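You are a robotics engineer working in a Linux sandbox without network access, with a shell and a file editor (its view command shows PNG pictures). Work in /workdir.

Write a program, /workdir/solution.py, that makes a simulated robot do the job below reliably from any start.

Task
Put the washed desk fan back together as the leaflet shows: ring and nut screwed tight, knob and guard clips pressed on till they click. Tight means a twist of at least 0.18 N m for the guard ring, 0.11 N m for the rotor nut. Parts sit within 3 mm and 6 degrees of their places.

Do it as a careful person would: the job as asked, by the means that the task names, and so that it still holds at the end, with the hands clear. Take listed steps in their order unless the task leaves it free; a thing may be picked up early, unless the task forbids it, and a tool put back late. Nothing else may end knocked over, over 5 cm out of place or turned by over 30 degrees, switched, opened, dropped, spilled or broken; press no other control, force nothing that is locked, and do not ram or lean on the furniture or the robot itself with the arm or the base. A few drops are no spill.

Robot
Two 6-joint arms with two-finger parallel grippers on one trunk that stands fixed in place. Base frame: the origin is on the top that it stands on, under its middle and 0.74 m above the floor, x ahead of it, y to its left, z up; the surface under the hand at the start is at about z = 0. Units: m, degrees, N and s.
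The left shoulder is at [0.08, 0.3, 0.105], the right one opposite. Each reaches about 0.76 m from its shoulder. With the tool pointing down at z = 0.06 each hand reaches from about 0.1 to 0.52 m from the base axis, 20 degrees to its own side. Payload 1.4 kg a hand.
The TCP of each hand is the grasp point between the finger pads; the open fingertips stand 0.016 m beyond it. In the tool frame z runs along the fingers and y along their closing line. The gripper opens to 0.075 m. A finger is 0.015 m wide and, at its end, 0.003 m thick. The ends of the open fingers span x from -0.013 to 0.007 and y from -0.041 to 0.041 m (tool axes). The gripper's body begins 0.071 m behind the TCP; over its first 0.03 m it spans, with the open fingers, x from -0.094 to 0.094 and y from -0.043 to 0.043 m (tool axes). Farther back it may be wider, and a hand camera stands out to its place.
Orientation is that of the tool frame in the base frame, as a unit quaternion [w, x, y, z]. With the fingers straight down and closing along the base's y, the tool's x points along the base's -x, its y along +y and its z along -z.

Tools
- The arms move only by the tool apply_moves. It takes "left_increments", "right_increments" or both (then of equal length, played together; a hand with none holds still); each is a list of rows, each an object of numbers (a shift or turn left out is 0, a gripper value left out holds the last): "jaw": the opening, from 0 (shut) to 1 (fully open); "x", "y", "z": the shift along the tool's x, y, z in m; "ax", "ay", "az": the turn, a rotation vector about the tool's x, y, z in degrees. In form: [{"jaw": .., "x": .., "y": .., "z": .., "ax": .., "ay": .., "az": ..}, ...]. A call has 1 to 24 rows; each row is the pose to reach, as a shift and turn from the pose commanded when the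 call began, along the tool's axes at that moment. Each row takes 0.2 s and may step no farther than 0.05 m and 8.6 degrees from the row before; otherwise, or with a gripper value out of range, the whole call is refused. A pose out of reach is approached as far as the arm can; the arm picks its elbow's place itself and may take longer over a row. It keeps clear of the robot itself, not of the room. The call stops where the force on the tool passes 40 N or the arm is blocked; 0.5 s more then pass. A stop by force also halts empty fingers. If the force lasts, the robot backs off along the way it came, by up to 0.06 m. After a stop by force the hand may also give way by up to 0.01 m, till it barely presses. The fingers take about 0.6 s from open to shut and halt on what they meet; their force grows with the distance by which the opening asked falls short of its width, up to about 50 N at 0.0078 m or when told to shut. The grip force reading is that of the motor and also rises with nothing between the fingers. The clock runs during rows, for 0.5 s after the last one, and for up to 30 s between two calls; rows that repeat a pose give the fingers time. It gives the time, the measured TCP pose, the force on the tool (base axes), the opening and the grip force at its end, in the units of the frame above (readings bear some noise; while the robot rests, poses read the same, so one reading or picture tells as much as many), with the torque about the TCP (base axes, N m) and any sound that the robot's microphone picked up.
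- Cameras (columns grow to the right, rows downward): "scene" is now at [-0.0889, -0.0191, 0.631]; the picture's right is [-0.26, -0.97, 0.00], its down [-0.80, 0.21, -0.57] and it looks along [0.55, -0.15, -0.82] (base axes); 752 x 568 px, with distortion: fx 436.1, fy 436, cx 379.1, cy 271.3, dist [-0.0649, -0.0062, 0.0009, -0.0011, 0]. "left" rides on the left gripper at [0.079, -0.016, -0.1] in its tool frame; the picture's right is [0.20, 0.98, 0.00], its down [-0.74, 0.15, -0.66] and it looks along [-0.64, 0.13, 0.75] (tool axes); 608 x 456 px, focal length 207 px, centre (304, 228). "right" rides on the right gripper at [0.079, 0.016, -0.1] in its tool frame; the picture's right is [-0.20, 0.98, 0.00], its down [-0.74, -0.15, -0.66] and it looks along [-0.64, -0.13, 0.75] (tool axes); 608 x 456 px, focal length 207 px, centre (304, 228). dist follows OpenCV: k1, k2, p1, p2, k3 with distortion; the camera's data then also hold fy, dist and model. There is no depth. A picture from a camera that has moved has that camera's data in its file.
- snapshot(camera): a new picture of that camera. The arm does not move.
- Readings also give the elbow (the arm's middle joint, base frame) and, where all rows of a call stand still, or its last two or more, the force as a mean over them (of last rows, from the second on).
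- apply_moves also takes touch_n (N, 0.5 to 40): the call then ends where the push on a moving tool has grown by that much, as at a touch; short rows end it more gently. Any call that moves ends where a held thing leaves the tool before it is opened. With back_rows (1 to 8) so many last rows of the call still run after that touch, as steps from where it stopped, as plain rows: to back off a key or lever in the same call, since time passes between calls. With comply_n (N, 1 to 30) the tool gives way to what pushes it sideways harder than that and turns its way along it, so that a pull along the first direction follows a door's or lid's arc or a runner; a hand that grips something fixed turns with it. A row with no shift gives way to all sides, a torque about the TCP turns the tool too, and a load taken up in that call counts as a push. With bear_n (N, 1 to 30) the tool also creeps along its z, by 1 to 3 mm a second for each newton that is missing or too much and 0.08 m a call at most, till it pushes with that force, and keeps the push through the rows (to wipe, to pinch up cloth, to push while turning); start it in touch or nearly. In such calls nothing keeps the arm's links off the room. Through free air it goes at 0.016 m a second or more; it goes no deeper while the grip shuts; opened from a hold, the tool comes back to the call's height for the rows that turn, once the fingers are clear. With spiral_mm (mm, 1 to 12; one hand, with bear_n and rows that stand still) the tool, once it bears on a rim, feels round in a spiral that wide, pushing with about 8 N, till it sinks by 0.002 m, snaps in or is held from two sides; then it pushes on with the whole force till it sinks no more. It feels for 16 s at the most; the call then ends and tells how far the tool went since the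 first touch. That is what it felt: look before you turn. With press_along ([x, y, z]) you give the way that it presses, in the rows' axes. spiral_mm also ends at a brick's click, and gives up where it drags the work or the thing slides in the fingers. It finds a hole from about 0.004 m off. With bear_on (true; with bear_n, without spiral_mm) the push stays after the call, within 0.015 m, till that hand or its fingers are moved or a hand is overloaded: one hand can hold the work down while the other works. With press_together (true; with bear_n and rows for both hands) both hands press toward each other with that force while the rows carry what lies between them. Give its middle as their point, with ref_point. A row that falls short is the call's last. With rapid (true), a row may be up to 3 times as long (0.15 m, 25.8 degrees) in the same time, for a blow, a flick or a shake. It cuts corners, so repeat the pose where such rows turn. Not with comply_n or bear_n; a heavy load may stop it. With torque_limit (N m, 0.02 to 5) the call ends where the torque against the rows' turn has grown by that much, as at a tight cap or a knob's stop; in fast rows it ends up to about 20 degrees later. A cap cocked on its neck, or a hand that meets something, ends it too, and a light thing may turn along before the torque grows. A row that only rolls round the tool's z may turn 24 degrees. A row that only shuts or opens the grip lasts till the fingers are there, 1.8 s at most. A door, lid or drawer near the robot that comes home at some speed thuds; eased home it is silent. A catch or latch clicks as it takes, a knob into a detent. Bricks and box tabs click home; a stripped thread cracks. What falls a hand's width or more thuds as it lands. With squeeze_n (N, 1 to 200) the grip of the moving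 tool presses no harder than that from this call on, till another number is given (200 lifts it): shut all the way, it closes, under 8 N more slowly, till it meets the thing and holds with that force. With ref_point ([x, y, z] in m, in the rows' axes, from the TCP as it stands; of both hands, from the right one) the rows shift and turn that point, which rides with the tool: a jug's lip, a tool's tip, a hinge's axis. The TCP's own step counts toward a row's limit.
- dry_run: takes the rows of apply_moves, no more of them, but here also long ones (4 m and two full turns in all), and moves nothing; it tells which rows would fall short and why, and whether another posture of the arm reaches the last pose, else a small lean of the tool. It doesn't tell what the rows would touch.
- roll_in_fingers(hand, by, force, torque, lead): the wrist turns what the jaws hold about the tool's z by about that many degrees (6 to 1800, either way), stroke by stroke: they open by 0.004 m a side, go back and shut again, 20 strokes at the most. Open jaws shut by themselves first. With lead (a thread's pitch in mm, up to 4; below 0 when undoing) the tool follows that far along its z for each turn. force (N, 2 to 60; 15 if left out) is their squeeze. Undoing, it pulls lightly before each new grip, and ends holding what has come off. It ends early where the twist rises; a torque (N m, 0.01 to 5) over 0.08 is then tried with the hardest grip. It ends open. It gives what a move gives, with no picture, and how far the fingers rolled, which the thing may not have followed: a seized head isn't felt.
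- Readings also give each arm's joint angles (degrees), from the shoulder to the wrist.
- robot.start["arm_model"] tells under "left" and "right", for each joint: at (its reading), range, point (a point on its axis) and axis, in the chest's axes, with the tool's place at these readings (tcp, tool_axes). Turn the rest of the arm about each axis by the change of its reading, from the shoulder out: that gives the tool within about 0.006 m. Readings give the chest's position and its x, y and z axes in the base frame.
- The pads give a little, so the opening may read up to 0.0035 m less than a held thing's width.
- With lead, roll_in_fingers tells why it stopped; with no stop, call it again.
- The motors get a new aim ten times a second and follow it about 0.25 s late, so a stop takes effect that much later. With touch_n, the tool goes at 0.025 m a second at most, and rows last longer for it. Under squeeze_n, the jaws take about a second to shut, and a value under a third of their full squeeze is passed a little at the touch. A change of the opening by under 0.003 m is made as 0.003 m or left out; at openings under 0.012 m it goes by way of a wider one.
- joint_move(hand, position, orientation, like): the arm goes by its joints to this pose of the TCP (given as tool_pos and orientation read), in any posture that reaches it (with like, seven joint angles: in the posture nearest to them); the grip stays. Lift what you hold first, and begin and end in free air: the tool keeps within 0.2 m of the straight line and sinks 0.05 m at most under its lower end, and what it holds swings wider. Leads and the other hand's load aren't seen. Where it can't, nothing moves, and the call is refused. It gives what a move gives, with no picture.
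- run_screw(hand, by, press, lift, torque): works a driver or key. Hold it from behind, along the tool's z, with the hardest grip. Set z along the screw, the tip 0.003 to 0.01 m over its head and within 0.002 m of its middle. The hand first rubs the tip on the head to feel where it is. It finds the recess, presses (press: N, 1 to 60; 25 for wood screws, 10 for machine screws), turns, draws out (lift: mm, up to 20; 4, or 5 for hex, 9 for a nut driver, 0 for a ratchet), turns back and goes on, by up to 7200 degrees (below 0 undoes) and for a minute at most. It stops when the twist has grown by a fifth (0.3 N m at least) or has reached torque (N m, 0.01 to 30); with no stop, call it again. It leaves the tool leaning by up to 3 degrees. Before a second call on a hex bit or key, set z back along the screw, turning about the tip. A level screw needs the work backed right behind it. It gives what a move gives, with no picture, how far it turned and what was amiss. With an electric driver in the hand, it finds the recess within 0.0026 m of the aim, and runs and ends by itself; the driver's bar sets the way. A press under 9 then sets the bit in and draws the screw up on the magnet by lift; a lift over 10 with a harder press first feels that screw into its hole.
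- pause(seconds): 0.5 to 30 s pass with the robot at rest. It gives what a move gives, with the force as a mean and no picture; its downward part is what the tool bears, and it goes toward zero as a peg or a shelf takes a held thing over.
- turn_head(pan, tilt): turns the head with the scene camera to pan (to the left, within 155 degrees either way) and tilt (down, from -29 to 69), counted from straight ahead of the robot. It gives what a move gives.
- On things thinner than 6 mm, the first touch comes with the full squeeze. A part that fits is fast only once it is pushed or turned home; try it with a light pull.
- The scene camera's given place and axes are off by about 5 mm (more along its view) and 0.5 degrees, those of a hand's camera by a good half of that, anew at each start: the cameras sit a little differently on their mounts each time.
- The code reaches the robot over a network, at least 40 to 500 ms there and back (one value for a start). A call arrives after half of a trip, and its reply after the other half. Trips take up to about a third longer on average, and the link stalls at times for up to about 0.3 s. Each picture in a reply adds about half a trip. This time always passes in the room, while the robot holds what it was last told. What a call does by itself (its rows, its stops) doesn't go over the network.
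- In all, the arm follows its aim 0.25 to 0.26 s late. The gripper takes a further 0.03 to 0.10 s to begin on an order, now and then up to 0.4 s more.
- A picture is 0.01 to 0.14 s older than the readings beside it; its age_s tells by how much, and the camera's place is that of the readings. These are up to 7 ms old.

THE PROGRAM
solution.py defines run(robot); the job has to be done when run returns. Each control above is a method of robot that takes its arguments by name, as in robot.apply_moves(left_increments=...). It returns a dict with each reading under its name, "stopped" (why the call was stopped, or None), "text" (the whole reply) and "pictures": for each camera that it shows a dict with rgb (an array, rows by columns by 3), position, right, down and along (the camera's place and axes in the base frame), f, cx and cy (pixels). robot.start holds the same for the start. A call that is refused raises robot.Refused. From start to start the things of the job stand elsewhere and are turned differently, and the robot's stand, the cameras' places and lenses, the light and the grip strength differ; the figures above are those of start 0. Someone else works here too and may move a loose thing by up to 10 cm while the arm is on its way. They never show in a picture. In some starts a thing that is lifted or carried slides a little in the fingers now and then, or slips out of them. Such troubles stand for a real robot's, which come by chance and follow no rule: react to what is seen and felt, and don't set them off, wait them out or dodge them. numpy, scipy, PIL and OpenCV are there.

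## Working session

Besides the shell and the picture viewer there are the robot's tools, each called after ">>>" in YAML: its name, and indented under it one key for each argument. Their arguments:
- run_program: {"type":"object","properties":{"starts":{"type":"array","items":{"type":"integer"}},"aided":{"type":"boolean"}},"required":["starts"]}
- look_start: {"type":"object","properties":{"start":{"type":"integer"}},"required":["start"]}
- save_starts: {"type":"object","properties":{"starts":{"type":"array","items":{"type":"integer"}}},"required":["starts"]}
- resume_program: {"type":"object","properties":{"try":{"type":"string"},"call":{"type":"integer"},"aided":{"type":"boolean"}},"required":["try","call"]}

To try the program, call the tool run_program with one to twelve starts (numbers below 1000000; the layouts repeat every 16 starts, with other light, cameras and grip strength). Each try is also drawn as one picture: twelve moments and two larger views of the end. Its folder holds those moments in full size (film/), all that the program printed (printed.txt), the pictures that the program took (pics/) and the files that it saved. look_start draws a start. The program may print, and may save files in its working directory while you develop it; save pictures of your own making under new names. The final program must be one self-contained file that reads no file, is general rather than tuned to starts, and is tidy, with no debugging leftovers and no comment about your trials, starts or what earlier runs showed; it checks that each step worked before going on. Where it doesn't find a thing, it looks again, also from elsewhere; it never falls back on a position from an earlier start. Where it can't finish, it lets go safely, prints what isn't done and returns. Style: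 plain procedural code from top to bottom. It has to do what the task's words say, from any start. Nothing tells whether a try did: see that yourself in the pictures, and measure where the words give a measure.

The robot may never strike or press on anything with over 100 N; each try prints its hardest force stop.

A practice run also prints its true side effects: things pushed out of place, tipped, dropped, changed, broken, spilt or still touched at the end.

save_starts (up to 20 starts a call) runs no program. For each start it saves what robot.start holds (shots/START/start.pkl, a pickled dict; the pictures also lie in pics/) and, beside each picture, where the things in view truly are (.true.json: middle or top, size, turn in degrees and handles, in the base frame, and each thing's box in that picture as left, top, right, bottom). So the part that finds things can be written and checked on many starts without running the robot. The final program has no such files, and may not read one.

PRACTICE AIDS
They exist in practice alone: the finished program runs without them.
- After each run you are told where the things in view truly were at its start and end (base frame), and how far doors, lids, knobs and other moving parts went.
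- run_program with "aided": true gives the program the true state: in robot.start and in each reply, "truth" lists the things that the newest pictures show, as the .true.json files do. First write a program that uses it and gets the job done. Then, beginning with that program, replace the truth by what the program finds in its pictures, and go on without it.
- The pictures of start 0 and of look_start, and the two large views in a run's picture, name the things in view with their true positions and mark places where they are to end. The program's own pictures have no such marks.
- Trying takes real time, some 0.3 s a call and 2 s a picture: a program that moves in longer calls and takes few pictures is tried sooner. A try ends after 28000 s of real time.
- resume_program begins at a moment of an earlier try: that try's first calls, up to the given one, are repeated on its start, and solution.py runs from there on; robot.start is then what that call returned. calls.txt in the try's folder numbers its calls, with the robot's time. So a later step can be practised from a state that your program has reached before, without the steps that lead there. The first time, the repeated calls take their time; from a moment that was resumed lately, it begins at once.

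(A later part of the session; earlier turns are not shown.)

```bash
cd /workdir; cat src/c_cameras.py src/d_shapes.py src/e_fitting.py
```

```text
# ----------------------------------------------------------------- cameras

def make_view(name, picture):
    view = dict(name=name, rgb=picture['rgb'], given=given_pose(picture), clock=NOW['reply']['clock'],
                f=np.array([picture['f'], picture.get('fy', picture['f'])]),
                centre=np.array([picture['cx'], picture['cy']]), dist=np.array(picture.get('dist', np.zeros(5))),
                arms={h: (ARM[h]['q'].copy(), ARM[h]['slack'].copy(), NOW['reply'][h + '_finger_gap']) for h in HANDS})
    view['pose'] = modelled_pose(view)
    return view


def look(name):
    return make_view(name, call('snapshot', camera=name)['pictures'][name])


def modelled_pose(view):
    """Where the camera truly was, by the calibration."""
    name = view['name']
    if name == 'scene':
        return STAND['pose'] @ view['given'] @ STAND['head']
    q, slack, _ = view['arms'][name]
    return true_tool(name, q, slack) @ ARM[name]['camera'] @ ARM[name]['mount']


def to_pixels(view, local):
    """Pixels of points given in the camera's frame."""
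    xy = local[..., :2] / np.maximum(local[..., 2:], 1e-3)
    if view['name'] == 'scene':
        k1, k2, p1, p2, k3 = view['dist']
        x, y = xy[..., 0], xy[..., 1]
        r2 = np.minimum(x * x + y * y, 2.)
        scale = 1 + r2 * (k1 + r2 * (k2 + r2 * k3))
        xy = np.stack([x * scale + 2 * p1 * x * y + p2 * (r2 + 2 * x * x),
                       y * scale + p1 * (r2 + 2 * y * y) + 2 * p2 * x * y], -1)
    return xy * view['f'] + view['centre'] - 0.5


def project(view, points):
    return to_pixels(view, apply(inv(view['pose']), points))


def sample(image, pixels):
    pixels = np.asarray(pixels, np.float32)
    return cv2.remap(image, pixels[..., 0], pixels[..., 1], cv2.INTER_LINEAR, borderMode=cv2.BORDER_REPLICATE)


def inside(view, pixels, border=2):
    height, width = view['rgb'].shape[:2]
    return np.all((pixels > border) & (pixels < np.array([width, height]) - 1 - border), -1)


# ------------------------------------------------------------- calibration
# Marks on the room, seen from several postures, give the joint offsets and the camera mounts.

def find_marks(view):
    """Finds features in the picture as turned to face straight ahead, where they look alike from all postures."""
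    facing = orthonormal([[0, -1, 0], [-0.34, 0, -0.94], [0.94, 0, -0.34]])
    focal, centre = (420., [500, 60]) if view['name'] == 'scene' else (300., [560, 330])
    turn = view['pose'][:3, :3].T @ facing
    grid = np.stack([*np.meshgrid(np.arange(1120.), np.arange(800.)), np.ones((800, 1120))], -1)
    grid[..., :2] = (grid[..., :2] - centre) / focal
    local = grid @ turn.T
    pixels = to_pixels(view, local).astype(np.float32)
    grey = cv2.cvtColor(view['rgb'], cv2.COLOR_RGB2GRAY)
    free = np.ones_like(grey)
    if view['name'] != 'scene':
        free[175:] = cv2.erode(np.uint8(cv2.blur(grey, (7, 7)) > 0.5 * np.median(grey)), np.ones((13, 13)))[175:]
        free[275:, 125:485] = 0
    mask = np.uint8(inside(view, pixels, 4) & (local[..., 2] > 0.3 * np.linalg.norm(local, axis=-1))) * sample(free, pixels)
    turned = cv2.remap(grey, pixels[..., 0], pixels[..., 1], cv2.INTER_CUBIC)
    sift = cv2.SIFT_create(1500, contrastThreshold=0.025, enable_precise_upscale=True)
    points, view['looks'] = sift.detectAndCompute(turned, mask)
    local = np.array([[(k.pt[0] - centre[0]) / focal, (k.pt[1] - centre[1]) / focal, 1] for k in points]).reshape(-1, 3) @ turn.T
    view['marks'] = local[:, :2] / local[:, 2:]
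    view['matches'] = {}


def match_marks(a, b):
    if min(len(a['marks']), len(b['marks'])) < 20:
        return np.zeros((0, 2), int)
    pairs = np.array([(m.queryIdx, m.trainIdx) for m, n in cv2.BFMatcher().knnMatch(a['looks'], b['looks'], k=2)
                      if m.distance < 0.72 * n.distance], int).reshape(-1, 2)
    if len(pairs) < 15:
        return pairs[:0]
    _, fits = cv2.findEssentialMat(a['marks'][pairs[:, 0]], b['marks'][pairs[:, 1]], np.eye(3), cv2.RANSAC, 0.999, 0.005)
    return pairs[fits.ravel() > 0] if fits is not None and fits.sum() >= 15 else pairs[:0]


def mark_tracks(views):
    """For each sighting of a mark that three or more views share: the view, the mark and where it was seen."""
    first = np.cumsum([0] + [len(v['marks']) for v in views])
    links = []
    for i, a in enumerate(views):
        nearest = sorted(range(i), key=lambda k: norm(gap(a['pose'], views[k]['pose']) * ([1] * 3 + [0.1] * 3)))
        for k in nearest[:6] + nearest[6::3]:
            if k not in a['matches']:
                a['matches'][k] = match_marks(a, views[k])
        links += [pairs + [first[i], first[k]] for k, pairs in a['matches'].items()]
    links = np.vstack(links)
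    _, mark = connected_components(sparse.coo_matrix((np.ones(len(links)), links.T), (first[-1],) * 2), directed=False)
    seer = np.repeat(np.arange(len(views)), np.diff(first))
    count = np.bincount(mark)
    keep = ((count >= 3) & (np.bincount(np.unique(np.c_[mark, seer], axis=0)[:, 0]) >= 0.85 * count))[mark]
    return seer[keep], np.unique(mark[keep], return_inverse=True)[1], np.vstack([v['marks'] for v in views])[keep]


def sum_by(index, values, count):
    picker = sparse.csr_matrix((np.ones(len(index)), (index, np.arange(len(index)))), (count, len(index)))
    return (picker @ values.reshape(len(index), -1)).reshape(count, *values.shape[1:])


def calibration_values():
    mount = lambda t: gap(np.eye(4), t)
    return np.concatenate([np.concatenate([mount(ARM[h]['mount']), ARM[h]['offset'], ARM[h]['shift']]) for h in HANDS]
                          + [mount(STAND['head'])])


def set_calibration(values):
    for hand, v in zip(HANDS, values[:30].reshape(2, 15)):
        ARM[hand].update(mount=nudged(np.eye(4), v[:6]), offset=v[6:12], shift=v[12:])
    STAND['head'] = nudged(np.eye(4), values[30:])


def calibration_levers(view):
    """How the view's modelled pose changes with each calibration value."""
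    j = np.zeros((6, 36))
    first = 30 if view['name'] == 'scene' else 15 * HANDS.index(view['name'])
    t = modelled_pose(view)
    j[:3, first:first + 3] = j[3:, first + 3:first + 6] = t[:3, :3]
    if view['name'] != 'scene':
        _, points, axes = chain(view['name'], link_angles(view['name'], view['arms'][view['name']][0]))
        j[:, first + 6:first + 12] = levers(t[:3, 3], apply(footing(view['name']), points), axes)
        j[:3, first + 12:first + 15] = np.eye(3)
    return j


def calibrate(views):
    """Bundle adjustment of marks, views and calibration. Returns how many sightings fit in each view."""
    for view in views:
        if 'marks' not in view:
            find_marks(view)
    seer, mark, seen = mark_tracks(views)
    n_views, n_marks = len(views), mark.max() + 1
    poses = np.array([modelled_pose(v) for v in views])
    focal = np.array([v['f'][0] for v in views])[seer, None]
    d = np.einsum('nij,nj->ni', poses[seer, :3, :3], np.c_[seen, np.ones(len(seen))])
    across = np.eye(3) - d[:, :, None] * d[:, None] / (d * d).sum(1)[:, None, None]
    guess = poses[seer, :3, 3] + 0.5 * d
    marks = np.linalg.solve(sum_by(mark, across + 0.002 * np.eye(3), n_marks),
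                            sum_by(mark, across @ poses[seer, :3, 3:] + 0.002 * guess[..., None], n_marks))[..., 0]
    doubt = np.array(2 * ([3 * MM] * 3 + [0.25 * DEG] * 3 + [4 * DEG] * 6 + [8 * MM, 4 * MM, 1.5 * MM])
                     + [5 * MM] * 3 + [0.5 * DEG] * 3)
    wobble = np.array([0.35 * MM] * 3 + [0.07 * DEG] * 3)
    for turn in range(22):
        arms = marks[mark] - poses[seer, :3, 3]
        local = np.einsum('nji,nj->ni', poses[seer, :3, :3], arms)
        depth = np.maximum(local[:, 2:], 0.02)
        miss = (seen - local[:, :2] / depth) * focal
        size, scale = np.linalg.norm(miss, axis=1), max(0.4, 25 * 0.7 ** turn)
        weight = ((local[:, 2] > 0.04) * (size < max(3., 20 * scale)) / (1 + (size / scale) ** 2) / scale ** 2)[:, None, None]
        lens = np.concatenate([np.broadcast_to(np.eye(2), (len(seen), 2, 2)), (-local[:, :2] / depth)[..., None]], 2)
        by_mark = lens * (focal / depth)[..., None] @ poses[seer, :3, :3].transpose(0, 2, 1)
        by_view = np.concatenate([-by_mark, np.cross(by_mark, arms[:, None])], 2)
        mark_t, view_t = weight * by_mark.transpose(0, 2, 1), weight * by_view.transpose(0, 2, 1)
        spread = np.linalg.inv(sum_by(mark, mark_t @ by_mark, n_marks) + 30 * np.eye(3))
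        pull = sum_by(mark, mark_t @ miss[..., None], n_marks)
        ties = sum_by(mark * n_views + seer, view_t @ by_mark, n_marks * n_views).reshape(n_marks, -1, 3)
        h, g = np.zeros((6 * n_views + 36,) * 2), np.zeros(6 * n_views + 36)
        h[:-36, :-36] -= np.tensordot(ties @ spread, ties, ([0, 2], [0, 2]))
        g[:-36] = sum_by(seer, view_t @ miss[..., None], n_views).ravel() - (ties @ spread @ pull).sum(0).ravel()
        for k, block in enumerate(sum_by(seer, view_t @ by_view, n_views)):
            h[6 * k:6 * k + 6, 6 * k:6 * k + 6] += block
            j = np.zeros((6, len(g)))
            j[:, 6 * k:6 * k + 6], j[:, -36:] = np.eye(6), -calibration_levers(views[k])
            j /= wobble[:, None]
            h += j.T @ j
            g += j.T @ (gap(poses[k], modelled_pose(views[k])) / wobble)
        h[-36:, -36:] += np.diag(doubt ** -2.)
        g[-36:] -= calibration_values() / doubt ** 2
        step = np.linalg.solve(h, g)
        marks += (spread @ (pull - ties.transpose(0, 2, 1) @ step[:-36, None]))[..., 0]
        poses = np.array([nudged(t, s) for t, s in zip(poses, step[:-36].reshape(-1, 6))])
        set_calibration(calibration_values() + step[-36:])
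    for view, t in zip(views, poses):
        view['pose'] = t
    return np.bincount(seer, size < 1., n_views)


# ------------------------------------------------------------------ shapes
# A shape is made of convex solids, sharp edges and wires. Its origin is the middle of its
# underside; the body's lies under the motor, with x toward the knob. Sizes are given in mm.

def circle(radius, centre=(0, 0), count=0):
    angles = np.linspace(0, 2 * math.pi, count or int(np.clip(3 * radius, 24, 128)), endpoint=False)
    return np.c_[np.cos(angles), np.sin(angles)] * radius + centre


def square(half, count=12):
    side = np.c_[np.full(count, half), np.linspace(-half, half, count + 2)[1:-1]]
    return np.vstack([side @ rot(UP * k * math.pi / 2)[:2, :2].T for k in range(4)])


def corners(x0, x1, half, yaw=0.):
    return np.array([[x0, -half], [x1, -half], [x1, half], [x0, half]]) @ rot(UP * yaw)[:2, :2].T


def at_height(outline, z):
    return np.c_[outline, np.full(len(outline), z)] * MM


def solid(colour, points):
    planes = ConvexHull(points).equations
    return dict(colour=colour, points=points, planes=planes[np.unique(planes.round(4), axis=0, return_index=True)[1]],
                centre=points.mean(0), radius=np.linalg.norm(points - points.mean(0), axis=1).max())


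def slab(colour, outline, z0, z1):
    return solid(colour, np.vstack([at_height(outline, z0), at_height(outline, z1)]))


def lathe(colour, profile, centre=(0, 0)):
    count = len(circle(max(r for r, _ in profile)))
    return solid(colour, np.vstack([at_height(circle(r, centre, count), z) for r, z in profile]))


def edge(outline, z, side=1, face=1):
    """Where a level face (up 1, down -1) meets a wall (outer 1, inner -1): points, tangents and both normals."""
    points = at_height(outline, z)
    ahead, behind = np.roll(points, -1, 0) - points, points - np.roll(points, 1, 0)
    straight = np.abs(np.linalg.norm(ahead, axis=1) - np.linalg.norm(behind, axis=1)) < 1e-6
    along = (ahead + behind) / np.linalg.norm(ahead + behind, axis=1)[:, None]
    return np.stack([points, along, side * np.cross(along, UP), np.tile(face * UP, (len(points), 1))], 1)[straight]


def hoop(radius, z):
    return edge(circle(radius), z)[:, :2]


def spokes(inner, outer, count):
    """Thirty-two wires between two (radius, height) places."""
    profile = np.linspace(inner, outer, count) * MM
    points = np.c_[profile[:, 0], np.zeros(count), profile[:, 1]]
    one = np.stack([points, np.tile((points[-1] - points[0]) / norm(points[-1] - points[0]), (count, 1))], 1)
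    return np.vstack([one @ rot(UP * (k + 0.5) * math.pi / 16).T for k in range(32)])


def shape(solids, edges, posts, wires=(), folds=0):
    """Posts: x, y, radius and top of what to keep clear of. Folds: in how many turns it looks the same; 0 for any."""
    return dict(solids=solids, edges=np.vstack(edges), posts=np.array(posts, float) * MM,
                wires=np.vstack([np.zeros((0, 2, 3)), *wires]), folds=folds)


def plain(form, within=0.):
    """The shape as a mere obstacle, but for what lies within this distance of its axis."""
    solids = [s if norm(s['centre'][:2]) < within else dict(s, colour=None) for s in form['solids']]
    return dict(form, solids=solids, edges=form['edges'][:None if within else 0])


def joined(form, part, place):
    """A shape with another one added at this place."""
    moved = lambda rows: np.concatenate([apply(place, rows[:, :1]), rows[:, 1:] @ place[:3, :3].T], 1)
    tops = apply(place, part['posts'][:, [0, 1, 3]])
    return dict(solids=form['solids'] + [solid(s['colour'], apply(place, s['points'])) for s in part['solids']],
                edges=np.vstack([form['edges'], moved(part['edges'])]), wires=form['wires'],
                posts=np.vstack([form['posts'], np.c_[tops[:, :2], part['posts'][:, 2], tops[:, 2]]]), folds=1)


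def base_outline(inset):
    return np.vstack([circle(r - inset, (x, s * y), 48) for s in (1, -1) for x, y, r in ((104.3, 20, 33.5), (-33.7, 34, 36.6))])


def blade(yaw):
    face = np.array([(16, -6.6, 4.7), (34, -18.4, 4.4), (46, -22.7, 4.5), (59.3, -19.4, 4.7), (72.7, -3, 4), (71.2, 18, 10.4),
                    (62, 39, 18), (50, 43.2, 18), (40.7, 40.5, 19.4), (32, 30, 19.3), (16, 4.4, 18.2)]) * MM
    return solid('green', np.vstack([face, face - UP * 1.5 * MM]) @ rot(UP * yaw).T)


def rim(z0, z1):
    return [slab(None, corners(85.3, 89.6, 17, k * math.pi / 8), z0 + 0.5, z1 - 0.5) for k in range(16)]


KNOB_PIN = np.array([112.5, 0.])
LUGS = [math.pi / 4 + k * math.pi / 2 for k in range(4)]
PINS = [101 * np.array([math.cos(a), math.sin(a)]) for a in LUGS]
SHAPES = {
    'body': shape(
        [solid('green', np.vstack([at_height(base_outline(i), z) for i, z in ((0, 4), (0, 16), (1.2, 18.8), (4, 20))])),
         lathe('green', [(23, 37), (33.6, 49), (36, 59), (36, 105)]),
         *[slab(None, corners(-13, 13, 5) + (0, y), 20, 82) for y in (-45, 45)],
         *[slab(None, corners(-12, 12, 12) + (0, y), 57, 82) for y in (-46, 46)],
         slab('cream', corners(-15, 15, 15), 105, 108.7), lathe('cream', [(13, 108.7), (13, 119.3), (12, 121)]),
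         lathe('steel', [(6.3, 121), (6.3, 126.2)]), lathe('steel', [(3.9, 126.2), (3.9, 166.6), (2.7, 168)]),
         lathe('steel', [(3, 20), (3, 30), (1.6, 31.3)], KNOB_PIN)],
        [edge(circle(36), 105), edge(square(15), 108.7), edge(circle(6.3), 126.2)],
        [(-34, 34, 38, 20), (-34, -34, 38, 20), (20, 0, 68, 20), (60, 0, 61, 20), (104, 20, 35, 20), (104, -20, 35, 20),
         (0, 0, 37, 105), (0, 46, 17, 82), (0, -46, 17, 82), (0, 0, 21, 109), (0, 0, 13, 121), (0, 0, 6, 168),
         (*KNOB_PIN, 3, 31)], folds=1),
    'knob': shape([lathe('cream', [(13.1, 0), (13.1, 14.1), (10.5, 16)])], [edge(circle(13.1), 14.1)], [(0, 0, 13, 16)]),
    'rear guard': shape(
        [part for a, pin in zip(LUGS, PINS) for part in
         (slab('cream', corners(89, 109, 7.8, a), 43, 48), lathe('cream', [(3, 48), (3, 60.6), (1.6, 62)], pin),
          slab(None, corners(15.7, 27.5, 27.5, a - math.pi / 4), 0.3, 3.7))] + rim(42, 48),
        [edge(square(28, 16), 4), edge(square(15.2), 4, -1), edge(square(15.2), 0, -1, -1),
         edge(circle(91), 48), edge(circle(84.5), 48, -1), edge(circle(91), 42, 1, -1), edge(circle(84.5), 42, -1, -1)],
        [(0, 0, 85, 4), *[(*p, 12, 15) for p in circle(70, count=24)], *[(*p, 5, 48) for p in circle(86.5, count=48)],
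         *[(*pin, 9, 48) for pin in PINS], *[(*pin, 3, 62) for pin in PINS]],
        [spokes((42, 5.9), (77, 13.7), 6), spokes((81, 16), (84.4, 35), 4), hoop(81, 12.5)], folds=4),
    'ring': shape([lathe('orange', [(21.7, 0), (21.7, 12)])], [edge(circle(21.8), 12), edge(circle(13.1), 12, -1)],
                  [(0, 0, 22, 12)]),
    'rotor': shape([lathe('green', [(18, 0), (18, 30)]), *[blade(k * math.pi / 2) for k in range(4)]],
                   [edge(circle(18), 30), edge(circle(4.1), 30, -1)], [(0, 0, 76, 21), (0, 0, 18, 30)], folds=4),
    'nut': shape([lathe('orange', [(14, 0), (14, 14.5), (12, 17.7), (5.3, 20)])], [edge(circle(14), 14.5)],
                 [(0, 0, 14, 20)]),
    'front guard': shape(
        [lathe('green', [(22, 33), (22, 46), (20.3, 48)]), *[lathe(None, [(8.6, 0), (8.6, 4)], pin) for pin in PINS]]
        + rim(0, 6),
        [edge(circle(22), 46), edge(circle(91), 6), edge(circle(84.5), 6, -1), edge(circle(91), 0, 1, -1),
         *[edge(circle(r, pin), 4, side) for pin in PINS for r, side in ((8.7, 1), (3.2, -1))]],
        [(0, 0, 91, 7), (0, 0, 82, 25), (0, 0, 55, 30), (0, 0, 40, 33), (0, 0, 22, 48), *[(*pin, 9, 4) for pin in PINS]],
        [spokes((32, 31.3), (77, 23.9), 7), spokes((87.5, 11), (82.8, 18), 2), hoop(80, 23.8)], folds=4),
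    'clip': shape([lathe('green', [(7.1, 0), (7.1, 13.5), (5, 15)])], [edge(circle(7.1), 13.5)], [(0, 0, 7.5, 15)]),
}


def gripper_solids(opening):
    """The fingers and the palm in the tool frame, a little oversize, for what they hide."""
    inner = [(-7, -1, 17.5), (7.5, -1, 17.5), (-46, -1, -26), (-70, -1, -60), (10.5, -1, -68)]
    outer = [(-7, 4.5, 17.5), (7.5, 4.5, 17.5), (-46, 16, -26), (-70, 22, -68), (10.5, 22, -68)]
    finger = np.array(inner + outer) * MM + [0, opening / 2, 0]
    return [solid(None, finger), solid(None, finger * [1, -1, 1]), slab(None, corners(-100, 11, 52), -105, -57)]


# ----------------------------------------------------------------- fitting
# A thing is a dict with its kind, its pose and its doubt: how far that pose may be off, along
# and about the base axes or those of its frame. Fitting moves things till their outlines lie on
# the pictures' edges.

RIGID, STEADY, LOOSE = (1e-6, 1e-6), (0.4 * MM, 0.08 * DEG), (3 * MM, 0.5 * DEG)    # how far a view may sway


def thing(kind, place, across=3 * MM, up=1.5 * MM, lean=0.3 * DEG, turn=2 * DEG):
    return dict(kind=kind, shape=SHAPES[kind], pose=place, doubt=np.array([across, across, up, lean, lean, turn]))


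def colour_share(rgb, colour):
    """From 0 to 1, how much these pixels look like the colour."""
    r, g, b = np.moveaxis(np.log(np.asarray(rgb, np.float32) + 6), -1, 0)
    if colour == 'green':
        value = (np.minimum(g - r, g - b) - 0.05) / 0.08
    elif colour == 'orange':
        value = (r - g - 0.42) / 0.2
    else:
        value = np.minimum((r - g + 0.04) / 0.06, (0.33 - r + g) / 0.1)
    return np.clip(value + 0.5, 0, 1)


def blockers(view, things):
    """The solids that may hide something in this view, each with its pose."""
    found = [(t['pose'], s) for t in things for s in t['shape']['solids']]
    for hand, (q, slack, opening) in view['arms'].items():
        if (hand, 'solids') not in view:
            view[hand, 'solids'] = gripper_solids(opening)
        own = view['pose'] @ inv(ARM[hand]['camera'] @ ARM[hand]['mount'])
        tool = own if hand == view['name'] else true_tool(hand, q, slack)
        found += [(tool, s) for s in view[hand, 'solids']]
    return found


def unhidden(eye, points, solids, own):
    """Whether each point is seen from the eye. Own names the solid whose outline it is part of."""
    seen = np.ones(len(points), bool)
    length = np.linalg.norm(points - eye, axis=1)
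    ways = (points - eye) / length[:, None]
    for place, s in solids:
        centre = apply(place, s['centre']) - eye
        near = np.flatnonzero(seen & (centre @ centre - (ways @ centre) ** 2 < s['radius'] ** 2) & (own != id(s)))
        normals = s['planes'][:, :3] @ place[:3, :3].T
        rate = ways[near] @ normals.T
        cross = -(normals @ (eye - place[:3, 3]) + s['planes'][:, 3]) / np.where(np.abs(rate) < 1e-9, 1e-9, rate)
        enter, leave = np.where(rate < 0, cross, 0).max(1), np.where(rate < 0, 9, cross).min(1)
        seen[near] = np.minimum(leave, length[near]) - enter < np.where(leave > length[near] - MM, 1.2 * MM, 0.)
    return seen


def outline_of(view, place, s, spacing):
    """Points and tangents round a solid's silhouette."""
    local = apply(inv(view['pose']) @ place, s['points'])
    if local[:, 2].min() < 0.005:
        return np.zeros((0, 2, 3))
    flat = local[:, :2] / local[:, 2:] * view['f']
    order = cv2.convexHull(flat.astype(np.float32), returnPoints=False).ravel()
    order = np.append(order, order[0])
    way = np.append(0, np.cumsum(np.linalg.norm(np.diff(flat[order], axis=0), axis=1) + 1e-9))
    stops = np.linspace(0, way[-1], int(np.clip(way[-1] / spacing, 12, 240)), endpoint=False)
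    k = np.searchsorted(way, stops, 'right') - 1
    a, b = s['points'][order[k]], s['points'][order[k + 1]]
    points = a + (b - a) * ((stops - way[k]) / np.diff(way)[k])[:, None]
    return np.stack([points, (b - a) / np.linalg.norm(b - a, axis=1)[:, None]], 1)


def traces(view, item, solids, spacing=2.5):
    """The visible points of a thing's outlines, edges and wires, with their normals in the picture."""
    form, place, eye = item['shape'], item['pose'], view['pose'][:3, 3]
    to_eye = apply(inv(place), eye) - form['edges'][:, 0]
    facing = np.einsum('nkj,nj->nk', form['edges'][:, 2:], to_eye / np.linalg.norm(to_eye, axis=1)[:, None]).max(1) > 0.05
    groups = [('edge', 0, form['edges'][facing, :2]), ('wire', 0, form['wires'])]
    groups += [(s['colour'], id(s), outline_of(view, place, s, spacing)) for s in form['solids'] if s['colour']]
    rows = np.vstack([g[2] for g in groups])
    sort, own = (np.repeat([g[k] for g in groups], [len(g[2]) for g in groups]) for k in (0, 1))
    points = apply(place, rows[:, 0])
    pixels = project(view, points)
    along = project(view, points + 1e-4 * rows[:, 1] @ place[:3, :3].T) - pixels
    along /= np.linalg.norm(along, axis=1)[:, None] + 1e-12
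    depth = apply(inv(view['pose']), points)[:, 2]
    keep = inside(view, pixels, 3) & (depth > 0.02)
    keep[keep] = unhidden(eye, points[keep], solids, own[keep])
    last = len(keep) - 1 - np.unique(np.round(pixels[::-1] / 1.5) @ [1, 4096], return_index=True)[1]
    keep &= np.isin(np.arange(len(keep)), last) | (own != 0)
    return dict(local=rows[keep, 0], points=points[keep], pixels=pixels[keep], sort=sort[keep], own=own[keep],
                normals=along[keep, ::-1] * [1, -1], scale=view['f'][0] / depth[keep])


def find_edges(view, trace, span):
    """For each traced point: how far along its normal the picture's edge lies, and how clear it is."""
    if 'smooth' not in view:
        view['smooth'] = cv2.GaussianBlur(view['rgb'].astype(np.float32), (0, 0), 0.6)
    steps = np.arange(-span - 4, span + 4.1, 0.5)
    line = trace['pixels'][:, None] + steps[:, None] * trace['normals'][:, None]
    sideways = trace['normals'][:, None, ::-1] * [1, -1]
    profile = sum(sample(view['smooth'], line + k * sideways) for k in (-1, 0, 1)) / 3
    shifted = lambda k: profile[:, 8 + k:len(steps) - 8 + k]
    level = np.sqrt(shifted(0).mean(2) + 25)
    strength = np.linalg.norm(shifted(1) - shifted(-1), axis=2) / level
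    for colour in ('green', 'orange', 'cream'):
        rows = trace['sort'] == colour
        within, beyond = colour_share(shifted(-4)[rows], colour), colour_share(shifted(4)[rows], colour)
        strength[rows] *= (0.15 + 0.85 * within) * (1 - 0.4 * beyond * (colour != 'cream'))
    for k, rows in ((3, trace['scale'] < 1000), (5, trace['scale'] >= 1000)):
        rows = rows & (trace['sort'] == 'wire')
        ridge = (2 * shifted(0) - shifted(k) - shifted(-k))[rows].mean(2)
        strength[rows] = np.maximum(ridge - 0.3 * np.abs(shifted(k) - shifted(-k))[rows].mean(2), 0) / level[rows]
    steps, before, here, after = steps[9:-9], strength[:, :-2], strength[:, 1:-1], strength[:, 2:]
    merit = np.sqrt(here) * ((here >= before) & (here > after)) * np.exp(-0.5 * (steps / (0.6 * span)) ** 2)
    rows, best = np.arange(len(merit)), merit.argmax(1)
    before, here, after = before[rows, best], here[rows, best], after[rows, best]
    offset = steps[best] + np.clip(0.25 * (after - before) / np.maximum(2 * here - before - after, 1e-6), -0.25, 0.25)
    return offset, np.clip((here - 0.25) / 0.9, 0, 1) * (merit[rows, best] > 0)


def leeway(item):
    """The six steps that the doubt stands for, as columns."""
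    frame = item.get('frame', pose(item['pose'][:3, 3]))
    lever = np.block([[np.eye(3), skew(frame[:3, 3] - item['pose'][:3, 3])], [np.zeros((3, 3)), np.eye(3)]])
    return lever @ np.kron(np.eye(2), frame[:3, :3]) * item['doubt']


def fit(views, things, others=(), spans=(3, 2.2, 1.5, 1, 0.7), sways=None):
    """Refines the things' poses, and a little the views'. Each thing is told how well it fits.

    Bright things look a little larger than they are, so in each view each outline may swell or shrink."""
    views = [dict(view, doubt=np.repeat(sway, 3)) for view, sway in zip(views, sways or [STEADY] * len(views))]
    movers = list(things) + views
    first = [m['pose'] for m in movers]
    swell = np.zeros(len(things) * len(views))
    prior = block_diag(*[np.linalg.inv(s @ s.T) for s in map(leeway, movers)], np.eye(len(swell)) / 0.4 ** 2)
    for span in spans:
        rows, misses, weights, owners = [np.zeros((0, len(prior)))], [[]], [[]], [[]]
        for v, view in enumerate(views):
            solids = blockers(view, list(things) + list(others))
            for k, item in enumerate(things):
                trace = traces(view, item, solids)
                points = trace['points']
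                if len(points) < 4:
                    continue
                pixels = round(np.clip(span * MM * np.median(trace['scale']), 2 + (span > 2), 12))
                offset, clarity = find_edges(view, trace, pixels)
                slope = np.stack([((project(view, points + e) - trace['pixels']) * trace['normals']).sum(1)
                                  for e in 1e-5 * np.eye(3)], 1) / 1e-5
                j = np.zeros((len(points), len(prior)))
                for m, sign in ((k, 1), (len(things) + v, -1)):
                    j[:, 6 * m:6 * m + 6] = sign * np.c_[slope, np.cross(points - movers[m]['pose'][:3, 3], slope)]
                outer = j[:, 6 * len(movers) + v * len(things) + k] = trace['own'] != 0
                rows, misses = rows + [j / pixels], misses + [(offset - outer * swell[v * len(things) + k]) / pixels]
                weights, owners = weights + [clarity], owners + [np.full(len(points), k)]
        j, miss, clarity, owner = (np.concatenate(a) for a in (rows, misses, weights, owners))
        drift = np.concatenate([gap(a, m['pose']) for a, m in zip(first, movers)] + [swell])
        step = np.zeros(len(prior))
        for width in (0.6, 0.4, 0.3, 0.3):
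            weight = 5 * clarity / (1 + ((miss - j @ step) / width) ** 2) ** 2
            step = np.linalg.solve(j.T * weight @ j + prior, j.T * weight @ miss - prior @ drift)
        for k, mover in enumerate(movers):
            mover['pose'] = nudged(mover['pose'], step[6 * k:6 * k + 6])
        swell += step[6 * len(movers):]
    hit = (np.abs(miss - j @ step) < 0.4) * np.minimum(1, 3 * clarity)
    for k, item in enumerate(things):
        item['fits'] = hit[owner == k].sum() / max(20, (owner == k).sum())
    return views


def edge_field(view, blur):
    """Per pixel, how surely an edge runs there and which way: the structure tensor, normalised."""
    if ('field', blur) not in view:
        image = np.sqrt(cv2.GaussianBlur(view['rgb'].astype(np.float32), (0, 0), 0.7) + 15)
        gx, gy = (cv2.Sobel(image, cv2.CV_32F, *d) / 8 for d in ((1, 0), (0, 1)))
        parts = np.stack([(gx * gx - gy * gy).sum(2), 2 * (gx * gy).sum(2), (gx * gx + gy * gy).sum(2)], 2)
        parts = parts[..., :2] / (parts[..., 2:] + 0.3 ** 2)
        view['field', blur] = cv2.GaussianBlur(parts, (0, 0), blur)
    return view['field', blur]


def scores(view, item, steps, blur, others=()):
    """How well the thing's traces lie on edges of the picture after each of these steps."""
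    trace = traces(view, item, blockers(view, [item, *others]))
    pick = np.unique(np.linspace(0, len(trace['points']) - 1, 300).astype(int))[:len(trace['points'])]
    if len(pick) < 8:
        return np.zeros(len(steps))
    arms, (nx, ny) = trace['points'][pick] - item['pose'][:3, 3], trace['normals'][pick].T
    pixels = project(view, trace['points'][pick] + steps[:, None, :3] + np.cross(steps[:, None, 3:], arms))
    field = sample(edge_field(view, blur), pixels) * inside(view, pixels)[..., None]
    return (field[..., 0] * (nx * nx - ny * ny) + field[..., 1] * 2 * nx * ny).mean(1)


def search(views, item, others=()):
    """Moves the thing to the place within its doubt where it lies best on the pictures' edges."""
    draws = np.random.default_rng(0).standard_normal((600, 6)) @ leeway(item).T
    draws[0] = 0
    for size, blur in ((1., 3.), (0.4, 1.5), (0.15, 1.)):
        merit = sum(scores(view, item, draws * size, blur, others) for view in views)
        item['pose'] = nudged(item['pose'], size * draws[merit.argmax()])
    return item
```

```bash
cd /workdir; cat src/f_planning.py src/g_survey.py
```

```text
# ---------------------------------------------------------------- planning
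# The arms and their loads are balls; what stands on the table is upright posts.

FINGER_BALLS = np.array([(3.5, 1.5, 13.5, 2.5), (-3.5, 1.5, 13.5, 2.5), (4, 2, 9, 3), (-8, 2, 9.5, 3), (3, 3, 4, 4.5),
                         (-11.5, 3, 4, 4.5), (2, 4, -5, 6), (-8, 4, -5, 6), (-18, 4, -5, 6), (-1, 6, -20, 9), (-16, 6, -20, 9),
                         (-30, 6, -21, 9), (-4, 9, -42, 13), (-25, 9, -42, 13), (-47, 9, -42, 13)]) * MM
PALM_BALLS = np.array([*[(x, y, -80, 24) for x in (-10, -45, -80) for y in (-28, 0, 28)], (-44, 0, -115, 42),
                       (25, 0, -105, 18), (55, 0, -108, 18), (-75, 0, -170, 45)]) * MM
MAST = np.array([0, 0, 0.05, 0.7])
RIM = 0.011    # the height of the trays


def part(kind):
    return next((t for t in WORLD if t['kind'] == kind), None)


def others_of(*things):
    return [t for t in WORLD if not any(t is u for u in things)]


def missing(kind):
    """How many parts of this kind are still to go on the body."""
    return (4 if kind == 'clip' else 1) - sum(t['kind'] == kind for t in FITTED)


def fan_shape():
    """The body with the parts on it. The rear guard has some play, so once that is on, it alone tells the turn."""
    form = SHAPES['body'] if missing('rear guard') else plain(SHAPES['body'], 0.01)
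    for item in FITTED:
        shown = plain(item['shape'], {'knob': 0., 'rotor': 0.01}.get(item['kind'], 1.))
        form = joined(form, dict(plain(shown), solids=[]) if 'turned' in item else shown, item['seat'])
    return form


def other_hand(hand):
    return HANDS[hand == 'left']


def posts_of(things):
    rows = [MAST]
    for item in things:
        posts = item['shape']['posts']
        tops = apply(item['pose'], posts[:, [0, 1, 3]])
        grown = posts[:, 2] + (0.008 if lean_of(item['pose']) > 0.5 else 0)
        rows += list(np.c_[tops[:, :2], grown, np.maximum(tops[:, 2], item['pose'][2, 3] + posts[:, 2] * math.sin(lean_of(item['pose'])))])
    return np.array(rows)


def hand_balls(hand, opening):
    finger = FINGER_BALLS + [0, opening / 2, 0, 0]
    return np.vstack([finger, finger * [1, -1, 1, 1], PALM_BALLS, [*ARM[hand]['camera'][:3, 3] + [0.006, 0, -0.005], 0.02]])


def load_balls(hand):
    load = ARM[hand]['load']
    if load is None:
        return np.zeros((0, 4))
    form = load['shape']
    points = np.vstack([form['edges'][::5, 0]] + [s['points'][::3] for s in form['solids']])
    points = points[::1 + len(points) // 90]
    return np.c_[apply(load['grip'], points), np.full(len(points), 2 * MM)]


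def arm_balls(hand, q, carried):
    """The balls of an arm at these angles; carried are those that ride with the tool."""
    tool, points, _ = chain(hand, link_angles(hand, q))
    links = np.vstack([np.linspace(points[2], points[3], 5), (points[1] + 2 * points[2]) / 3])
    balls = np.vstack([np.c_[apply(tool, carried[:, :3]), carried[:, 3]], np.c_[links, np.full(len(links), 0.045)]])
    balls[:, :3] = apply(footing(hand), balls[:, :3])
    return balls


def surroundings(hand, ignore=()):
    """The posts, and the balls of the other arm and of both shoulders."""
    other = other_hand(hand)
    posts = np.vstack([posts_of(others_of(*ignore, *[ARM[h]['load'] for h in HANDS])), FLOOR['heaps']])
    carried = np.vstack([hand_balls(other, finger_gap(other)), load_balls(other)])
    shoulders = [(*ARM[h]['point'][0, :2], z, radius) for h in HANDS for z, radius in ((0.04, 0.04), (0.105, 0.055))]
    return posts, np.vstack([arm_balls(other, ARM[other]['q'], carried), shoulders])


def post_room(balls, posts):
    """How far each ball's middle is from the nearest post."""
    across = np.linalg.norm(balls[:, None, :2] - posts[:, :2], axis=2) - posts[:, 2]
    above = balls[:, 2:3] - posts[:, 3]
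    return (np.hypot(np.maximum(across, 0), np.maximum(above, 0)) + np.minimum(np.maximum(across, above), 0)).min(1, initial=1.)


def clearance(balls, posts, others, floor=RIM):
    """The least room round these balls. The floor counts for the small ones; the large ones stay above the trays."""
    x, y, z, radius = balls.T
    to_arm = (np.linalg.norm(balls[:, None, :3] - others[:, :3], axis=2) - others[:, 3]).min(1) - 0.01
    to_leaflet = (FLOOR['back'] - x) * 0.91 + np.minimum(z, 0.4) * 0.42
    to_sides = np.minimum(FLOOR['side']['left'] - y, FLOOR['side']['right'] + y)
    to_floor = z - np.where(radius > 7 * MM, RIM, floor)
    return float((np.minimum.reduce([post_room(balls, posts), to_arm, to_leaflet, to_sides, to_floor]) - radius).min())


def roomy(hand, q, room=0.012):
    return q is not None and clearance(arm_balls(hand, q, hand_balls(hand, finger_gap(hand))), *surroundings(hand)) > room


def posture(hand, point, heading, tilt, offset=(0, 0, 0)):
    """Motor angles with this offset from the TCP at the point; the fingers lean farther out if they must."""
    for extra in range(0, 60, 3):
        axes = hand_axes(heading, tilt + extra * DEG)
        q = motor_angles(hand, pose(point - axes @ np.array(offset, float), axes))
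        if margin(hand, q) > 3 * DEG:
            return q
    return None


def ways_out(hand, q):
    """Postures above this one, from which the arm may swing."""
    tool = true_tool(hand, q)
    place, side = tool[:3, 3], bearing(hand, tool[:3, 3])
    heading, tilt = math.atan2(-tool[0, 1], tool[1, 1]), math.atan2(tool[2, 0] * -1, -tool[2, 2])
    found = [q]
    for height in (0.12, 0.18, 0.24, 0.3, 0.36):
        if height > place[2] + 0.02:
            found.append(posture(hand, np.append(place[:2], height), side + wrap(heading - side) * (1 if height < 0.2 else 0.5), tilt))
    for height in (0.2, 0.28, 0.36):
        found.append(posture(hand, around(hand, side, min(0.22, reach(hand, place)), height), side, 0.3))
    return [q for q in found if q is not None]


def route(hand, goal):
    """Corners of a path to these motor angles that keeps clear of everything, or None."""
    start, room = ARM[hand]['q'], surroundings(hand)
    carried = np.vstack([hand_balls(hand, finger_gap(hand)), load_balls(hand)])
    free = lambda q: clearance(arm_balls(hand, q, carried), *room)
    at_start, at_goal = free(start), free(goal)
    nodes = [ways_out(hand, start), ways_out(hand, goal)]
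    length = lambda a, b: norm((a - b) * [0.4, 0.45, 0.35, 0.2, 0.15, 0.06])
    known = {}

    def passable(a, b, wide):
        key = a.tobytes(), b.tobytes(), wide
        if key not in known:
            steps = np.linspace(a, b, 2 + int(length(a, b) / 0.012))[1:]
            known[key] = all(free(q) > min(wide, at_start - 0.003 + 0.2 * length(q, start), at_goal - 0.003 + 0.2 * length(q, goal))
                             for q in steps[np.argsort(np.arange(len(steps)) % 4, kind='stable')])
        return known[key]

    ways = [[start, a, b, goal] for a in nodes[0] for b in nodes[1]]
    ways += [[start, a, c, d, b, goal] for a in nodes[0][1:3] for c in nodes[0][-3:] for d in nodes[1][-3:] for b in nodes[1][1:3]]
    ways.sort(key=lambda way: sum(map(length, way, way[1:])))
    for wide in (0.025, 0.012):
        for way in ways:
            legs = [(a, b) for a, b in zip(way, way[1:]) if a is not b]
            if all(passable(a, b, wide) for a, b in legs):
                return [start] + [b for _, b in legs]
    return None


def travel(hand, goal):
    corners = route(hand, goal) if goal is not None else None
    return corners is not None and drive(hand, paced(hand, corners, 0.025 if ARM[hand]['load'] else 0.035), learn=True)


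def parked(hand):
    """A posture out of the other arm's way, as far to the side as there is room."""
    for angle in np.radians((60, 45, 30, 15)) * (1 if hand == 'left' else -1):
        q = posture(hand, around(hand, angle, 0.19, 0.26), angle, 0.5)
        balls = arm_balls(hand, q, hand_balls(hand, FULL_GAP))
        if (np.abs(balls[:, 1]) + balls[:, 3]).max() < FLOOR['side'][hand] - 0.02:
            break
    return q


def park(hand):
    return norm(parked(hand) - ARM[hand]['q']) < 4 * DEG or travel(hand, parked(hand))


# ------------------------------------------------------------------ survey
# A part is found where dots inside it show its colours and dots round it show table or tray.

TRAY_FLOOR = 0.005
TONES = dict(wood=(0, 0), tray=(-0.23, 0.35), green=(-0.39, 0.17), orange=(0.24, -0.15), cream=(-0.125, 0.19),
             cloth=(0, 0.6))    # log red and log blue over green, beyond those of the table's wood
CELL = 0.003
GRID = np.stack(np.meshgrid(np.arange(0.08, 0.62, CELL), np.arange(-0.78, 0.78, CELL), [0.], indexing='ij'), -1)[:, :, 0]
TABLE = GRID.reshape(-1, 3)
BALL = np.array([(x, y, z) for x in (-1, 0, 1) for y in (-1, 0, 1) for z in (-1, 0, 1) if x or y or z], float)
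BALL /= np.linalg.norm(BALL, axis=1)[:, None]


def dots(radius, z, count=8, angles=None):
    angles = np.arange(count) * 360 / count if angles is None else np.add.outer([0, 90, 180, 270], angles).ravel()
    return at_height(np.c_[np.cos(angles * DEG), np.sin(angles * DEG)] * radius, z)


def base_dots(inset, z):
    outline = base_outline(inset)
    corner = outline[(outline @ circle(1, count=12).T).argmax(0)]
    return at_height(np.vstack([corner, (corner + np.roll(corner, 1, 0)) / 2]), z)


LOOKS = {
    'body': [('green', dots(28, 18)), ('green', base_dots(8, 18)), ('green', dots(30, 100)), ('floor', base_dots(-14, 10))],
    'front guard': [('green', dots(16, 46)), ('cream', dots(88, 4, 20)), ('cream', dots(107, 3, angles=[43, 47])),
                    ('floor', dots(102, 3, angles=[0, 25, 65]))],
    'rear guard': [('cream', dots(88, 45, 16)), ('cream', np.vstack([dots(22, 3, 4), dots(31, 3, angles=[45])])),
                   ('cream', dots(101, 46, angles=[43, 47])),
                   ('floor', np.vstack([dots(102, 45, angles=[0, 25, 65]), dots(7, 2, 4)]))],
    'rotor': [('green', dots(12, 28)), ('green', np.vstack([dots(60, 8, angles=[-10, 10, 30]), dots(35, 10, angles=[5])])),
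              ('floor', np.vstack([dots(64, 8, angles=[55]), dots(90, 8, 12)]))],
    'ring': [('orange', dots(17.5, 9, 10)), ('floor', dots(32, 6, 12))],
    'nut': [('orange', np.vstack([dots(10, 12), dots(3, 12, 3)])), ('floor', dots(26, 10, 12))],
    'knob': [('cream', np.vstack([dots(8.5, 14), dots(3, 14, 3)])), ('floor', dots(23, 8, 12))],
    'clip': [('green', dots(4, 9, 6)), ('floor', dots(16, 7, 10))]}


def read_map(view, image, points):
    """The image's values where these points of the room are seen; nought where they are not."""
    local = apply(inv(view['pose']), np.reshape(points, (-1, 3)))
    pixels = to_pixels(view, local)
    seen = inside(view, pixels) & (local[:, 2] > 0.03)
    columns, rows = np.round(pixels * seen[:, None]).astype(int).T
    return (image[rows, columns].T * seen).T.reshape(np.shape(points)[:-1] + image.shape[2:])


def blank_out(view, hulls):
    """Makes the view's colour maps silent on what the hulls of these sets of points cover."""
    covered = np.zeros(view['rgb'].shape[:2], np.uint8)
    for points in hulls:
        local = apply(inv(view['pose']), points)
        if local[:, 2].max() > 0.02:
            pixels = np.clip(to_pixels(view, np.maximum(local, [-9, -9, 0.02])), -9000, 9000)
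            cv2.fillConvexPoly(covered, cv2.convexHull(np.int32(pixels)), 1)
    covered = cv2.dilate(covered, np.ones((3, 3))) > 0
    for image in view['maps'].values():
        image[covered] = 0


def arm_hulls(view):
    hulls = [apply(place, s['points']) for place, s in blockers(view, [])]
    for hand, (q, _, _) in view['arms'].items():
        tool, points, _ = chain(hand, link_angles(hand, q))
        joints = [points[0] * [1, 1, 0], *points[1:4], points[5], *apply(tool, [(-0.044, 0, -0.115), (0.07, 0, -0.11)])]
        if hand != view['name']:
            hulls += [np.vstack([a + 0.045 * BALL, b + 0.045 * BALL]) for a, b in zip(joints, joints[1:])]
    return hulls


def map_colours(view):
    """Notes in the view how much each pixel looks like each of the tones."""
    log = np.log(cv2.GaussianBlur(view['rgb'].astype(np.float32), (0, 0), 0.7) + 6)
    tone = np.stack([log[..., 0] - log[..., 1], log[..., 2] - log[..., 1], log[..., 1]], -1)
    table = read_map(view, tone, TABLE[::23])
    table = table[(table[:, 0] > 0.08) & (table[:, 1] < -0.2)]
    tone -= np.median(table, 0) if len(table) > 30 else np.array([0.19, -0.3, 5.], np.float32)
    near = np.stack([-((tone[..., :2] - np.float32(t)) ** 2).sum(2) / (2 * 0.06 ** 2) for t in TONES.values()])
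    near = np.exp(near - near.max(0))
    maps = view['maps'] = dict(zip(TONES, near / near.sum(0)))
    bright = np.clip((tone[..., 2] + 0.1) / 0.2, 0, 1)
    maps['cream'], maps['tray'] = (maps['cream'] + maps['tray']) * bright, maps['tray'] * (1 - bright)
    maps['floor'] = maps['wood'] + maps['tray']
    blank_out(view, arm_hulls(view))


def claim(views, item):
    form = item['shape']
    hulls = [s['points'] for s in form['solids']] + [np.vstack([form['edges'][:, 0], form['wires'][:, 0]])]
    for view in views:
        blank_out(view, [apply(item['pose'], points) for points in hulls])


def likeness(views, groups, places, yaw=0.):
    """How well the dots agree with the views, for a part at each of these places: from -1 to 1."""
    total, weight = 0., 0.3
    for view in views:
        maps, votes = view['maps'], []
        for colour, points in groups:
            against = maps[groups[0][0] if colour == 'floor' else 'floor']
            votes.append(read_map(view, maps[colour] - against, places[:, None] + points @ rot(UP * yaw).T))
        heard = np.min([np.abs(v).mean(1) for v in votes], 0)
        total, weight = total + heard * np.mean([v.mean(1) for v in votes], 0), weight + heard
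    return total / weight


def spot_part(views, kind):
    """The likeliest pose of a part of this kind on the table, and how likely it is."""
    groups, folds = LOOKS[kind], SHAPES[kind]['folds']
    places = TABLE + UP * (0. if kind == 'body' else 0.003)
    shows = sum(read_map(v, cv2.blur(v['maps'][groups[0][0]], (3, 3)), places + groups[0][1][0]) for v in views)
    places = places[(shows > 0.15) & (places[:, 0] < (0.52 if folds else 0.57))]
    if not len(places):
        return np.eye(4), 0.
    if folds:
        places = places[np.argsort(-likeness(views, groups[:2], places))[:1500 if kind == 'body' else 400]]
    yaws = np.arange(0, 360 / folds, 6 if folds == 4 else 10) * DEG if folds else [0.]
    merits = np.array([likeness(views, groups, places, yaw) for yaw in yaws])
    for mistaken in (place for other, place in NOW['mistaken'] if other == kind):
        merits[:, np.linalg.norm(places[:, :2] - mistaken[:2], axis=1) < 0.025] *= 0.7
    turn, best = np.unravel_index(merits.argmax(), merits.shape)
    return upright(places[best] * [1, 1, 0], yaws[turn]), float(merits.max())


def map_floor(views):
    """Notes for each cell of the table how deep it lies within bare wood, a tray or cloth."""
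    votes = np.stack([sum(read_map(v, v['maps'][tone], GRID + UP * 0.004) for v in views) for tone in ('wood', 'tray', 'cloth')])
    votes = ndimage.uniform_filter(votes, (1, 5, 5))
    nearest = ndimage.distance_transform_edt(votes.max(0) < 0.4, return_distances=False, return_indices=True)
    label = votes.argmax(0)[tuple(nearest)]
    cloth, trays = ndimage.binary_opening(label == 2, iterations=4), np.zeros(label.shape, np.uint8)
    patches, count = ndimage.label(ndimage.binary_opening(label == 1, np.ones((25, 25))))
    for k in range(1, count + 1):
        box = cv2.minAreaRect(np.int32(np.argwhere(patches == k)[:, ::-1]))
        cv2.fillConvexPoly(trays, np.int32(np.round(cv2.boxPoints(box))), 1)
    for tone, area in (('tray', trays > 0), ('cloth', cloth), ('wood', ~cloth & (trays == 0))):
        FLOOR[tone] = CELL * ndimage.distance_transform_edt(area)
    cells = GRID[::8, ::8][FLOOR['cloth'][::8, ::8] > 0.015]
    FLOOR['heaps'] = np.c_[cells[:, :2], np.full(len(cells), 0.015), np.minimum(0.14, 2 * depth_in('cloth', cells))]


def depth_in(tone, points):
    cells = np.round((np.asarray(points)[..., :2] - GRID[0, 0, :2]) / CELL).astype(int)
    cells = np.clip(cells, 0, np.array(GRID.shape[:2]) - 1)
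    return FLOOR[tone][cells[..., 0], cells[..., 1]]


def floor_height(point):
    return TRAY_FLOOR if depth_in('tray', point) > 0 else 0.


def map_rims(views, item):
    """Notes as posts where a tray's rim passes this part, from close views of it."""
    steps = np.arange(-0.075, 0.075, MM)
    cells = np.stack(np.meshgrid(steps, steps, [0.], indexing='ij'), -1)[:, :, 0] + item['pose'][:3, 3] * [1, 1, 0]
    for view in views:
        map_colours(view)
    claim(views, item)
    tray, wood = (np.array([[read_map(v, v['maps'][tone], cells + UP * z) for z in (0.002, RIM - 0.002)] for v in views])
                  for tone in ('tray', 'wood'))
    area = (tray.min(1).sum(0) > 0.5 + 2 * wood.max(1).sum(0)) & (depth_in('wood', cells) < 0.012)
    points = cells[ndimage.binary_opening(area, np.ones((7, 7)))][:, :2]
    FLOOR['rims'] = np.zeros((0, 4))
    if len(points):
        sides = ConvexHull(points).equations
        beyond = (cells[..., :2] @ sides[:, :2].T + sides[:, 2]).max(-1)
        near = np.linalg.norm(cells - item['pose'][:3, 3], axis=-1) < 0.05
        rim = cells[(np.abs(beyond - 2.2 * MM) < 0.5 * MM) & near & (depth_in('tray', cells) < 0.018)]
        FLOOR['rims'] = np.c_[rim[:, :2], np.full(len(rim), 2.5 * MM), np.full(len(rim), RIM)]


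def find_parts(views, least):
    """Finds the loose parts in these views, and the body unless its place is sure; maps the floor round them."""
    for view in views:
        map_colours(view)
    found = [t for t in WORLD if t['kind'] == 'body' and t['fits'] > 0.3]
    for kind in LOOKS:
        if kind == 'body' and found:
            claim(views, found[0])
            continue
        for _ in range(missing(kind)):
            place, merit = spot_part(views, kind)
            if merit < (0.25 if SHAPES[kind]['folds'] else least):
                break
            found.append(dict(thing(kind, place), fits=0., merit=merit, shape=fan_shape() if kind == 'body' else SHAPES[kind]))
            claim(views, found[-1])
    map_floor(views)
    for item in found:
        item['pose'][2, 3] = floor_height(item['pose'][:3, 3]) * (item['kind'] != 'body')
    WORLD[:] = found
    x, y, radius, _ = posts_of(found).T
    FLOOR['back'] = max(FLOOR['back'], min(0.56, (x + radius).max() + 0.015))
    for hand, sign in zip(HANDS, (1, -1)):
        FLOOR['side'][hand] = max(FLOOR['side'][hand], (sign * y + radius).max() + 0.13)


def look_round(angles, pans):
    """Views of the table from the hands, at these bearings outward, and from the head."""
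    views = []
    for hand, sign in zip(HANDS, (DEG, -DEG)):
        for angle in angles:
            q = posture(hand, around(hand, angle * sign, 0.2, 0.24), angle * sign, 0.2)
            if roomy(hand, q) and travel(hand, q):
                views.append(look(hand))
        park(hand)
    for pan in pans:
        call('turn_head', pan=pan, tilt=58)
        views.append(look('scene'))
    return views


def survey():
    """Finds all parts; where one is not plain to see, it looks from more places."""
    views = look_round((-20, 15, 45), (0,))
    find_parts(views, 0.6)
    if len(WORLD) + len(FITTED) < 11:
        find_parts(views + look_round((-45, 0, 30, 70), (35, -35)), 0.35)
```

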